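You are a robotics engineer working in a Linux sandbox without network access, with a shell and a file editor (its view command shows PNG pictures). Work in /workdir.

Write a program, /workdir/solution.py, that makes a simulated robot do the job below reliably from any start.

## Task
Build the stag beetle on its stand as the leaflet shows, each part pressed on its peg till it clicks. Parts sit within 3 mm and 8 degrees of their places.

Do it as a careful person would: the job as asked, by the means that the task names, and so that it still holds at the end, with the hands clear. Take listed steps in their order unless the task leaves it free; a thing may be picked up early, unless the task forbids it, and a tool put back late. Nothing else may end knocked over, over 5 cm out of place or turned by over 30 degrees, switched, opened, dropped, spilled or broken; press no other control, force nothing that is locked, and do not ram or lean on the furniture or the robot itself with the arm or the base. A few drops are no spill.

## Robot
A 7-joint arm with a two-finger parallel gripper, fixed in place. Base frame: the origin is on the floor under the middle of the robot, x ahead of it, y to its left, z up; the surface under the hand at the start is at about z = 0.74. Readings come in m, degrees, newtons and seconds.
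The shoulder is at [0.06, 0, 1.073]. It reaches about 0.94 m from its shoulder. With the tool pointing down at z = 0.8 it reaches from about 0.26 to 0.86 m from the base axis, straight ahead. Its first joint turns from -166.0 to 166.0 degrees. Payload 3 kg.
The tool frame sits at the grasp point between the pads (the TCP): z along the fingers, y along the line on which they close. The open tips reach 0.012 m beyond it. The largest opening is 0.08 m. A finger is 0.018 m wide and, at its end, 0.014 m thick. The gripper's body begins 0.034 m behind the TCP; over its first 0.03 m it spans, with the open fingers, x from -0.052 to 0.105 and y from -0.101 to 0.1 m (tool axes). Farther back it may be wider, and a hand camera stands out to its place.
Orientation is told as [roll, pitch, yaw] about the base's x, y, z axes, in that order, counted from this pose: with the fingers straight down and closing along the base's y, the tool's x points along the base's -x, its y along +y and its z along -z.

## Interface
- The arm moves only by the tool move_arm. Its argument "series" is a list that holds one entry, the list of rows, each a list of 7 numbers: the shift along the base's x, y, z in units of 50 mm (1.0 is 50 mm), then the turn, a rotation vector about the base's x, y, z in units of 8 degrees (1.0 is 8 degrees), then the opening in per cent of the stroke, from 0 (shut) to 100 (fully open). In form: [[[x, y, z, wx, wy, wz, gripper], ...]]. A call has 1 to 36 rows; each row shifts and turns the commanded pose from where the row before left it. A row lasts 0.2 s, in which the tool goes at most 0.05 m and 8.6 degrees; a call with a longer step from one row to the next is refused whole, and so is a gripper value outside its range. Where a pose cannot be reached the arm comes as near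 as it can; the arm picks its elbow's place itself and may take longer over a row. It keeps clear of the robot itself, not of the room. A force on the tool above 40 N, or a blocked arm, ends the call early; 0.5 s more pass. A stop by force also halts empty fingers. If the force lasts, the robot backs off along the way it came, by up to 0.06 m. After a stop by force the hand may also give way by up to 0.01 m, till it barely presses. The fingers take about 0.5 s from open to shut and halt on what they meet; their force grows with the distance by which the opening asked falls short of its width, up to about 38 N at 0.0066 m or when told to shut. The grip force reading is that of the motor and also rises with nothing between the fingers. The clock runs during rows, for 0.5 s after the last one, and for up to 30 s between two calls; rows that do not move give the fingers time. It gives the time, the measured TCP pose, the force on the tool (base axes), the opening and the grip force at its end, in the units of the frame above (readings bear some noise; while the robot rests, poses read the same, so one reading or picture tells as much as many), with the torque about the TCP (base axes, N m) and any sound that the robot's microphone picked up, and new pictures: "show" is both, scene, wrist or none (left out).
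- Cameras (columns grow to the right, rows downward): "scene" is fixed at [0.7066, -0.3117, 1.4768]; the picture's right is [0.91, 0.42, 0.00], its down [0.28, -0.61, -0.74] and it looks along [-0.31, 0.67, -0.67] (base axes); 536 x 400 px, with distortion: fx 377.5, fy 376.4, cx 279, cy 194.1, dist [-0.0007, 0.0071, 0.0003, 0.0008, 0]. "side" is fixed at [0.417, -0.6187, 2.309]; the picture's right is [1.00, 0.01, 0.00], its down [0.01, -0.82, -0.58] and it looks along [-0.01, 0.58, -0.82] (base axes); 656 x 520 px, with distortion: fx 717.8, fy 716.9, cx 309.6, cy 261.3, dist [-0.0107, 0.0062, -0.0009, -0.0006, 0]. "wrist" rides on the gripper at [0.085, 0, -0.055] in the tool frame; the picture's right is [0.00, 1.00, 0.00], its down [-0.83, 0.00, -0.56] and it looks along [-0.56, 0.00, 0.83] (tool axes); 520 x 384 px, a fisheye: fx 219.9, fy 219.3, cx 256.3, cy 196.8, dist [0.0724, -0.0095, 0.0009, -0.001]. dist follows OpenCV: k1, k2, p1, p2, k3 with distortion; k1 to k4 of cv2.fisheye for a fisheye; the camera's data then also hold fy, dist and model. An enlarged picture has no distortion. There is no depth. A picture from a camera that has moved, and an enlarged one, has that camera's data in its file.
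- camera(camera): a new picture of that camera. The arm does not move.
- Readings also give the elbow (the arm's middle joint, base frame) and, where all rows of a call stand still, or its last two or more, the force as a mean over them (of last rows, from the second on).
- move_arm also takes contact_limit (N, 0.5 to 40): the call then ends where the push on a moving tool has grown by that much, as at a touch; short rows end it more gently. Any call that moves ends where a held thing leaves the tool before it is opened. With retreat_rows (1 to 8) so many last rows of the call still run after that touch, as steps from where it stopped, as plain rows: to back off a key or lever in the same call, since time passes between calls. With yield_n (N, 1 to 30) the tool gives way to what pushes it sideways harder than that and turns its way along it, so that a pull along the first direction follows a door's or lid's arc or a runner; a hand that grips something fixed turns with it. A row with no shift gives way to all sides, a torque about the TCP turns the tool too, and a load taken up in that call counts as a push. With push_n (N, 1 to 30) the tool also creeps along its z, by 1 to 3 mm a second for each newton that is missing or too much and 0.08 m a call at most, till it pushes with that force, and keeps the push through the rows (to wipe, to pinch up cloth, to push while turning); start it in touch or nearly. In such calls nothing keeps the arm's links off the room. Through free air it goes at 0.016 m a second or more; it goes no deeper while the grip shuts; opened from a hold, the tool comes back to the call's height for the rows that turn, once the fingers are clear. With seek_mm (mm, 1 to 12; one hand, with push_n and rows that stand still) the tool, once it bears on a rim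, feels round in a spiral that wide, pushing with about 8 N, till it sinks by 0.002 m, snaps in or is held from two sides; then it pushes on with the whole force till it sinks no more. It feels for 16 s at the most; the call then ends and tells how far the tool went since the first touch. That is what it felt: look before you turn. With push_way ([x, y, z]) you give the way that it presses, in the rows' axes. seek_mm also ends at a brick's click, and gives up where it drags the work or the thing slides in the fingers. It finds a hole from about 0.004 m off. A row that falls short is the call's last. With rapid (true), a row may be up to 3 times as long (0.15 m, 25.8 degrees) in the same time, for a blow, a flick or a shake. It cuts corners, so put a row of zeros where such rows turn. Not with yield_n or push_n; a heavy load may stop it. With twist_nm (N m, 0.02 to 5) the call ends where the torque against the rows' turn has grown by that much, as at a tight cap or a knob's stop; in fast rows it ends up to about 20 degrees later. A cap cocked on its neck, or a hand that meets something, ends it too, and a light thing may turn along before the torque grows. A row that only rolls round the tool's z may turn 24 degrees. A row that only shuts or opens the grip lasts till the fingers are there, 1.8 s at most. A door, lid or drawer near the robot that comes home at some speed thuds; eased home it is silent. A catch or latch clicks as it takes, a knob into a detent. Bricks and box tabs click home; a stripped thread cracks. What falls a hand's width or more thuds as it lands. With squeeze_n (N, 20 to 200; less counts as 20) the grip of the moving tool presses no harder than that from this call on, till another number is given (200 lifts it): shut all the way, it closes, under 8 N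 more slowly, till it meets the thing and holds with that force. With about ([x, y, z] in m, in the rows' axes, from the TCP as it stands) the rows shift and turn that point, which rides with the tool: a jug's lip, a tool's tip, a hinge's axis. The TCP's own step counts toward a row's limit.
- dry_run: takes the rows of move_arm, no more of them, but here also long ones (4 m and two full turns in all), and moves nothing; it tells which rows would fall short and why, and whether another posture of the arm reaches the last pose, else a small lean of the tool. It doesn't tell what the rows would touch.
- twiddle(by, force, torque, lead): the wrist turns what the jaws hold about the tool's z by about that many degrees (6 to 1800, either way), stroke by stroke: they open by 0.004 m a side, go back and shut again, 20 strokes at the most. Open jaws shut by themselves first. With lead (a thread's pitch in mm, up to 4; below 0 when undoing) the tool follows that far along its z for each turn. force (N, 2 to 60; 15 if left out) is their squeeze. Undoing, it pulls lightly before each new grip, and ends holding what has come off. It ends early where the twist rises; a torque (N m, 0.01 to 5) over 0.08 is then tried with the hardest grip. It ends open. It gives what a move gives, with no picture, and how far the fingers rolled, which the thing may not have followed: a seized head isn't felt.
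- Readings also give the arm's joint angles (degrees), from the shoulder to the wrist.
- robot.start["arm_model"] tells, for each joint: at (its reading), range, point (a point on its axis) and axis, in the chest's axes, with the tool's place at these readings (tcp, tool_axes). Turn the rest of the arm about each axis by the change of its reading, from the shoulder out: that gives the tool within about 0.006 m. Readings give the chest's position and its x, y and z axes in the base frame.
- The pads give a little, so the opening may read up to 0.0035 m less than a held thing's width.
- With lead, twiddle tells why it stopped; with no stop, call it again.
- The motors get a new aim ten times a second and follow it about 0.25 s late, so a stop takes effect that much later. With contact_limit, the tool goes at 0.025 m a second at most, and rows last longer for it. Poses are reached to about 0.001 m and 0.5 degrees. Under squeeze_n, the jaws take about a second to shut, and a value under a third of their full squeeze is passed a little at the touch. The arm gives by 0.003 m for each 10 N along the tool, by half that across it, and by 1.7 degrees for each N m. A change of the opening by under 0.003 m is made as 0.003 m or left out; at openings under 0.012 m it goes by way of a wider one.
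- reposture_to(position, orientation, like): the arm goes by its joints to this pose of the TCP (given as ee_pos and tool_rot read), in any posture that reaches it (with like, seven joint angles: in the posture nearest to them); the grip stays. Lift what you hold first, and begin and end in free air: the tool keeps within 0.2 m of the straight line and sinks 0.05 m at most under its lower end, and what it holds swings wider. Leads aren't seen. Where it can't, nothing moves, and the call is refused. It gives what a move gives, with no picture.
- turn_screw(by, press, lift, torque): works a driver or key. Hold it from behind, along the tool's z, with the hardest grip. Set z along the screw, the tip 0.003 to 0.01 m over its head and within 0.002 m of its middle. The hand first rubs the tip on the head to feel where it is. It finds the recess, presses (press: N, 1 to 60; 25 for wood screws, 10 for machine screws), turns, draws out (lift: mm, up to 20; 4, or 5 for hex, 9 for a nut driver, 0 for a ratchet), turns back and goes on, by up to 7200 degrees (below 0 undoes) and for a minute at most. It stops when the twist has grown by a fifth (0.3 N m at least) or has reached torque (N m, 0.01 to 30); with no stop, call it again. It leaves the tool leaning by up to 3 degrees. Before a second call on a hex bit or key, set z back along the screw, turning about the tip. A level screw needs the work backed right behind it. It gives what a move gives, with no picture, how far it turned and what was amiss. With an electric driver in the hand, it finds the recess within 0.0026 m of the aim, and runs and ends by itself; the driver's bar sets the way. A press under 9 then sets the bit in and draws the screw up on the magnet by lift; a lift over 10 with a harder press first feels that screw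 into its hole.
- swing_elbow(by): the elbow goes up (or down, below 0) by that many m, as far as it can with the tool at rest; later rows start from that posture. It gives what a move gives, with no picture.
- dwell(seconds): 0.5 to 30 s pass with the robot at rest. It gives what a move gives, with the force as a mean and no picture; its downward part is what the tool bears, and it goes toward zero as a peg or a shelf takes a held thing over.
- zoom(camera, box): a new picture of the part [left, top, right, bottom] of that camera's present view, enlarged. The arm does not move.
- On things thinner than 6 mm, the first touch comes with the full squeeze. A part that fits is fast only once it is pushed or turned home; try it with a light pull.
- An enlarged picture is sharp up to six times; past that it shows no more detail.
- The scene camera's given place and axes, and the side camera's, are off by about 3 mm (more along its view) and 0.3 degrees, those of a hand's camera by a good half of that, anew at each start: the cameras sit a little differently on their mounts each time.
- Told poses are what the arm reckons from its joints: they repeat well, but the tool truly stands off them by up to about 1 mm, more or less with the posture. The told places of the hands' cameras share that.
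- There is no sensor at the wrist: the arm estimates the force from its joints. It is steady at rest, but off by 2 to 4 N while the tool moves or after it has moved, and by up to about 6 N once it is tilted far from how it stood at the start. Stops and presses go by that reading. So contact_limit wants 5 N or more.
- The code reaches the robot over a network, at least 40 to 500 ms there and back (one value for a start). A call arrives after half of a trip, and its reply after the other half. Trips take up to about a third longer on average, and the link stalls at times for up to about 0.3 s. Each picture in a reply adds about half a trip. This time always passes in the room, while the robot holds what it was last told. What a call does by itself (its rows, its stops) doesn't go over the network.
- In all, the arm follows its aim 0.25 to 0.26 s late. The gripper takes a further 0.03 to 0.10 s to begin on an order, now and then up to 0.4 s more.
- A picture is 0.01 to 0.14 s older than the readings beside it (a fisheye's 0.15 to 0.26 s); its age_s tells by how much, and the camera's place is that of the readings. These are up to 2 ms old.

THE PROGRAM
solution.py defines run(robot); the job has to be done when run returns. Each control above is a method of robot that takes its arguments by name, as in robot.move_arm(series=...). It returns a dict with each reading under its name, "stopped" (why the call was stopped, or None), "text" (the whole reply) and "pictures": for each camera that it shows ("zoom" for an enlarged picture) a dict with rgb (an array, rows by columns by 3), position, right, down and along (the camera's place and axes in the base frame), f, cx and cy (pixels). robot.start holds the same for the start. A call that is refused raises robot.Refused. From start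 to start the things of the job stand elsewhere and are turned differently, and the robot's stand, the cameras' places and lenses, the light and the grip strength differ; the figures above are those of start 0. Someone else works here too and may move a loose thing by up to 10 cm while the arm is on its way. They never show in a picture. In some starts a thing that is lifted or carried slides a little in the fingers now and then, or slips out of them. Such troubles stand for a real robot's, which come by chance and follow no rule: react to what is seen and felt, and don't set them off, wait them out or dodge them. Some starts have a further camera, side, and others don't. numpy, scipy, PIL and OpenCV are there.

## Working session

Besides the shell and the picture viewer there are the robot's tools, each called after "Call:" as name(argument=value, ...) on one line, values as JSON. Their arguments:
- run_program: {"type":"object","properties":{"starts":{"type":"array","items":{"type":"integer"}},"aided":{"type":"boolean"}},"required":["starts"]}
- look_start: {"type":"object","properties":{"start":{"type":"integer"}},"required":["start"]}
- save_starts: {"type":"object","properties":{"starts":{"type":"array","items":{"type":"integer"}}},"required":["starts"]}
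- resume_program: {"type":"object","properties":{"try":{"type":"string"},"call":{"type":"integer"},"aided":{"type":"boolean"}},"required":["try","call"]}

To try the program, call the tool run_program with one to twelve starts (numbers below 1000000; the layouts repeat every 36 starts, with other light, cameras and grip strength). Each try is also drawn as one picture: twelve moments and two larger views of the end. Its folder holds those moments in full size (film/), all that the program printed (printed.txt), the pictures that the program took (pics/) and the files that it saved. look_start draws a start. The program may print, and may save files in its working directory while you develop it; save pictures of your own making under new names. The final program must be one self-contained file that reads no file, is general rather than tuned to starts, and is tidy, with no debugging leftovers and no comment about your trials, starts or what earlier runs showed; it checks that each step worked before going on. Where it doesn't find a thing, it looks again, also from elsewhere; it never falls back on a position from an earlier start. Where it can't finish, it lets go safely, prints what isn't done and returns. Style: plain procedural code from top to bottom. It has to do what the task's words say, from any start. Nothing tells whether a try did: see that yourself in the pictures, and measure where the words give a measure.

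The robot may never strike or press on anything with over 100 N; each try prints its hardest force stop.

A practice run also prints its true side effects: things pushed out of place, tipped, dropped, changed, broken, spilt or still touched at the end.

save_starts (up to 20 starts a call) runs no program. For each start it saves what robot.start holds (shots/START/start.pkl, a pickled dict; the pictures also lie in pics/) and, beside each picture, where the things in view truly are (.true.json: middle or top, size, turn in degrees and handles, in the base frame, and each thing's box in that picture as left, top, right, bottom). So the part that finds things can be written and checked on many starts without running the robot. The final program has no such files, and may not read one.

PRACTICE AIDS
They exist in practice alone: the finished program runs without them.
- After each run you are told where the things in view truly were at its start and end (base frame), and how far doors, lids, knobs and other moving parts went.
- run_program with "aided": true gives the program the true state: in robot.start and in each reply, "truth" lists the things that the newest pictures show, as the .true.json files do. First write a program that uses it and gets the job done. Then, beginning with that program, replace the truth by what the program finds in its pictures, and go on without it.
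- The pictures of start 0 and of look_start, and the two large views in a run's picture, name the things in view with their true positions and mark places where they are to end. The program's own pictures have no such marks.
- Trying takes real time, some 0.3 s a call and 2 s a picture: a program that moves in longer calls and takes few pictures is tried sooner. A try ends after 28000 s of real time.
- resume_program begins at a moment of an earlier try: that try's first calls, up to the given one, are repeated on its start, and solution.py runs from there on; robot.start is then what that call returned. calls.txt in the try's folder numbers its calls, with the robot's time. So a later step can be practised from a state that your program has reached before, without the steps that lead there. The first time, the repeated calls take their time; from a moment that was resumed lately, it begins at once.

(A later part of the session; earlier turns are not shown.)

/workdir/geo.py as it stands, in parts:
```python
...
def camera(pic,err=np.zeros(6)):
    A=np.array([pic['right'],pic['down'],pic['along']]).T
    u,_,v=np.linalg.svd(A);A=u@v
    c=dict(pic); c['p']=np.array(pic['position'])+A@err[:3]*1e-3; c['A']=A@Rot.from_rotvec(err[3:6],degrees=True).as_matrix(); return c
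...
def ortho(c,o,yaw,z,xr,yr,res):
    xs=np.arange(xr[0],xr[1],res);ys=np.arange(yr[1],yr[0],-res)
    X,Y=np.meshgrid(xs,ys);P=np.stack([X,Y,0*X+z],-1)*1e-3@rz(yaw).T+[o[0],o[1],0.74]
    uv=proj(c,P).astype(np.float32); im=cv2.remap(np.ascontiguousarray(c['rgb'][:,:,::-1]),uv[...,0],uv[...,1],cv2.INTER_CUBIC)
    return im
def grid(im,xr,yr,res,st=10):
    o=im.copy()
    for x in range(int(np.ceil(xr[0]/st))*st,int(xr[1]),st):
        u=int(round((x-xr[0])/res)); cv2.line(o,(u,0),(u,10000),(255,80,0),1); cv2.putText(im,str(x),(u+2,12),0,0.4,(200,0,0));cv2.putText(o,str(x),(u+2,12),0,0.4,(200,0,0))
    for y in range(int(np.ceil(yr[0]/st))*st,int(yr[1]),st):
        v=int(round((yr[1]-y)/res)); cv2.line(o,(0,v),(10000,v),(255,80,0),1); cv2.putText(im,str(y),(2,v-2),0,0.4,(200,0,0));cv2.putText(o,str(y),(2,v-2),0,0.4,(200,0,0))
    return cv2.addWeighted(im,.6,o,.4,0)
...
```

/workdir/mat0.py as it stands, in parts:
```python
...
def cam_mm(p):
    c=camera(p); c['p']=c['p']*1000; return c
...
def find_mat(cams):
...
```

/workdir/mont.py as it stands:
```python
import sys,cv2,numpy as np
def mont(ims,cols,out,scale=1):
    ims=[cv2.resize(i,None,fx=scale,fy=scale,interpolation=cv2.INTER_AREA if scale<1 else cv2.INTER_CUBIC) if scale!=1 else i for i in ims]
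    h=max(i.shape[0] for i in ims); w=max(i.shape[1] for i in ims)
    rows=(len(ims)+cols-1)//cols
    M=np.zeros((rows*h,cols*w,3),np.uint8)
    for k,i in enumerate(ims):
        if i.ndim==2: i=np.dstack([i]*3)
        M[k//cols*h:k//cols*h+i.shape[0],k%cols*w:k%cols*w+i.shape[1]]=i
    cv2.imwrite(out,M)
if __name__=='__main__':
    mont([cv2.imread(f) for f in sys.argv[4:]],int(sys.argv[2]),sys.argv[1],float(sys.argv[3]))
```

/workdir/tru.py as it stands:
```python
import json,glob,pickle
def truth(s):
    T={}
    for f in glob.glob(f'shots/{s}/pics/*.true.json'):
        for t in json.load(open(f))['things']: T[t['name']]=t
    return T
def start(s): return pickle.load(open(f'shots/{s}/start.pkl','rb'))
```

View /workdir/v/a.png

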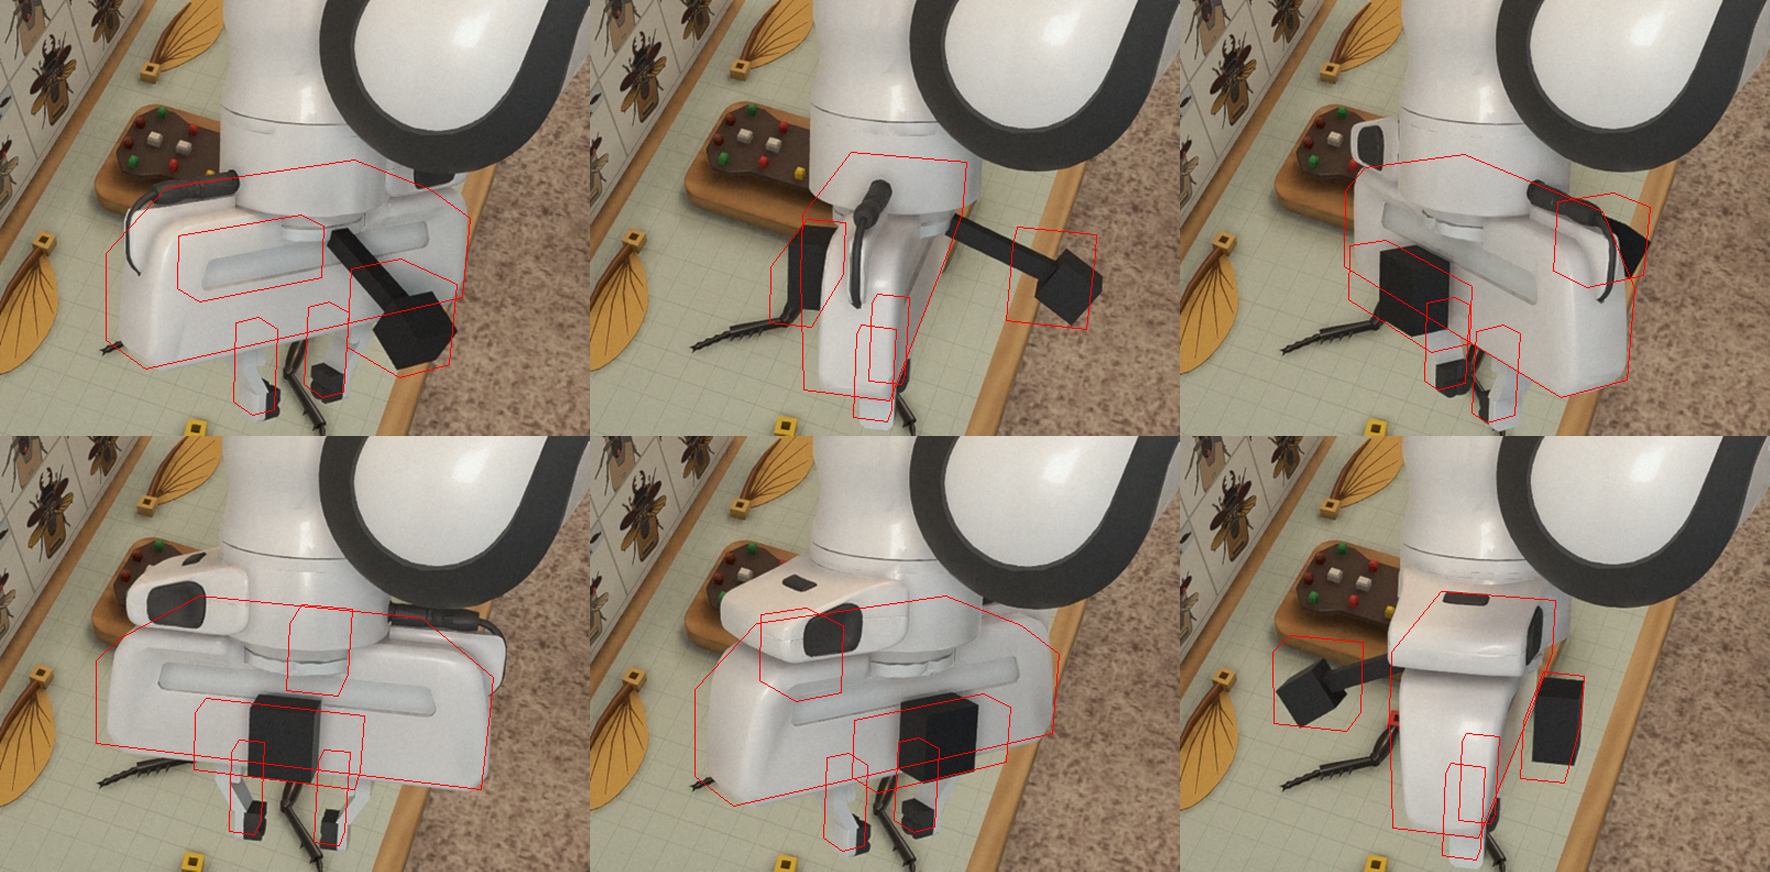

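```bash
cd /workdir
python3 - <<'E'
from mat0 import *
import pickle
out={}
for s in range(36):
    d=start(s); sc,yaw,T=find_mat([cam_mm(d['pictures'][k]) for k in ('scene','wrist')]); Ti=np.linalg.inv(T); out[s]=T
    P=np.array([(Ti@np.r_[np.array(t['centre'])*1e3,1])[:2] for t in truth(s).values()])
    print(s,yaw,(Ti@[60,0,1073,1])[:3].round(),(Ti@np.r_[np.array(d['ee_pos'])*1e3,1])[:3].round(),d['tool_rot'],P.min(0).round(),P.max(0).round())
pickle.dump(out,open('mats.pkl','wb'))
E
```

```text
0 -44 [  53. -556.  333.] [-256. -176.  345.] [0.0, 0.0, 0.0] [-457. -110.] [400. 201.]
1 -90 [  76. -490.  333.] [ 96. -86. 289.] [0.0, 0.0, 0.0] [-466. -113.] [436. 209.]
2 -44 [  65. -556.  333.] [-120.  -95.  247.] [0.0, 0.0, 0.0] [-392. -139.] [397. 177.]
3 -46 [  82. -501.  333.] [-305. -217.  339.] [0.0, 0.0, 0.0] [-453. -132.] [441. 135.]
4 -44 [  11. -502.  333.] [-179. -136.  291.] [0.0, 0.0, 0.2] [-417. -116.] [453. 203.]
5 -46 [  28. -555.  333.] [ -87. -164.  248.] [0.0, 0.0, 0.0] [-380. -123.] [411. 189.]
6 -46 [ -68. -561.  333.] [-370. -252.  273.] [0.0, 0.0, 0.2] [-393. -114.] [348. 211.]
7 -90 [ 136. -442.  333.] [  53. -100.  352.] [0.0, -0.1, 0.0] [-377. -128.] [406. 217.]
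8 -90 [ 178. -484.  333.] [  59. -152.  325.] [0.0, 0.1, 0.0] [-449. -148.] [400. 156.]
9 -90 [ 166. -538.  333.] [ 337. -144.  310.] [-0.1, 0.0, 0.2] [-421. -108.] [417. 121.]
10 -44 [  65. -556.  333.] [ 122. -123.  350.] [0.0, 0.0, -0.1] [-392. -131.] [427. 169.]
11 -44 [  53. -556.  333.] [-377. -305.  320.] [0.1, 0.0, -0.1] [-404. -126.] [417. 199.]
12 -90 [  76. -442.  333.] [-407. -231.  265.] [0.0, -0.1, 0.1] [-434. -158.] [444. 126.]
13 -90 [ 172. -490.  333.] [-105. -140.  253.] [0.0, 0.0, 0.0] [-479. -114.] [416. 141.]
14 -44 [ 107. -460.  333.] [175. -59. 258.] [0.0, 0.0, 0.0] [-385. -120.] [441. 190.]
15 -44 [ 113. -556.  333.] [-329. -321.  349.] [0.1, 0.0, 0.0] [-426. -129.] [411. 185.]
16 -44 [ 113. -562.  333.] [-211. -319.  288.] [0.0, 0.0, 0.0] [-379. -161.] [418. 119.]
17 -46 [  76. -549.  333.] [-308. -184.  282.] [0.1, 0.1, 0.0] [-429. -123.] [404. 165.]
18 -44 [ 161. -460.  333.] [215. -56. 347.] [0.0, 0.0, 0.0] [-407. -142.] [413. 177.]
19 -44 [ 155. -556.  333.] [  31. -168.  330.] [0.1, -0.2, 0.1] [-399. -124.] [424. 146.]
20 -90 [ 124. -436.  333.] [  -3. -106.  352.] [0.0, 0.0, 0.0] [-448. -131.] [411. 189.]
21 -46 [  34. -561.  333.] [-180. -125.  315.] [0.0, -0.1, 0.1] [-402. -153.] [430. 172.]
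22 -44 [ 101. -502.  333.] [-259. -284.  276.] [-0.1, 0.0, 0.1] [-447. -123.] [431. 149.]
23 -46 [ 178. -501.  333.] [-165. -192.  315.] [0.0, 0.0, 0.0] [-414. -108.] [442. 220.]
24 -46 [  22. -555.  333.] [ 192. -253.  295.] [0.0, 0.0, 0.0] [-461. -159.] [425. 199.]
25 -46 [-164. -561.  333.] [-341. -183.  284.] [0.0, 0.0, 0.0] [-424. -117.] [455. 203.]
26 -90 [ 136. -442.  333.] [-217. -261.  263.] [0.0, 0.0, 0.0] [-404. -113.] [429. 184.]
27 -134 [ 124. -507.  333.] [262. -27. 339.] [0.0, 0.0, 0.1] [-452. -157.] [409. 219.]
28 -46 [ 130. -501.  333.] [-211.  -88.  254.] [0.0, 0.0, 0.0] [-365. -123.] [423. 180.]
29 -46 [  82. -561.  333.] [ 160. -134.  336.] [-0.1, 0.0, -0.1] [-401. -119.] [444. 185.]
30 -44 [  65. -556.  333.] [-49. -81. 286.] [0.0, -0.1, 0.1] [-462. -153.] [444. 139.]
31 -90 [ 130. -586.  333.] [-308. -297.  310.] [0.0, 0.0, 0.0] [-385. -153.] [426. 192.]
32 -90 [ 118. -592.  333.] [  15. -178.  266.] [0.0, 0.0, 0.0] [-420. -120.] [431. 162.]
33 -46 [  88. -447.  333.] [-269. -207.  254.] [0.0, 0.0, 0.0] [-374. -121.] [440. 198.]
34 -46 [-122. -507.  333.] [-436.  -74.  317.] [0.0, 0.0, 0.0] [-397. -118.] [448. 227.]
35 -90 [ 130. -586.  333.] [ -45. -116.  278.] [0.0, 0.0, 0.0] [-477. -111.] [417. 194.]
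```

```bash
cd /workdir; python3 - <<'E'
import pickle,cv2,numpy as np
from geo import *
L,T,x=pickle.load(open('cal7.pkl','rb'))
st=[l for l in L if l[0]=='stand']
ims=[]
for z,xr,yr in ((36,(-45,45),(-75,110)),(18,(-65,65),(-120,120))):
    acc=[]
    for l in st[:3]:
        c=camera(l[1]['pictures']['zoom'],x[:6]); acc.append(ortho(c,x[6:8]/1e3,x[8],z+.5,xr,yr,0.22))
    A=np.array(acc).astype(float); ok=(A.sum(-1,keepdims=True)>0); im=((A*ok).sum(0)/np.maximum(ok.sum(0),1)).astype(np.uint8)
    ims.append(grid(im,xr,yr,0.22))
mont(ims,2,'v/a.png')
L,T,x=pickle.load(open('cal7b.pkl','rb'))
mont([l[1]['pictures']['zoom']['rgb'][:,:,::-1] for l in L if l[0] in('beetle head','neck shield')],5,'v/b.png',0.62)
E
```

```text
(no output)
```

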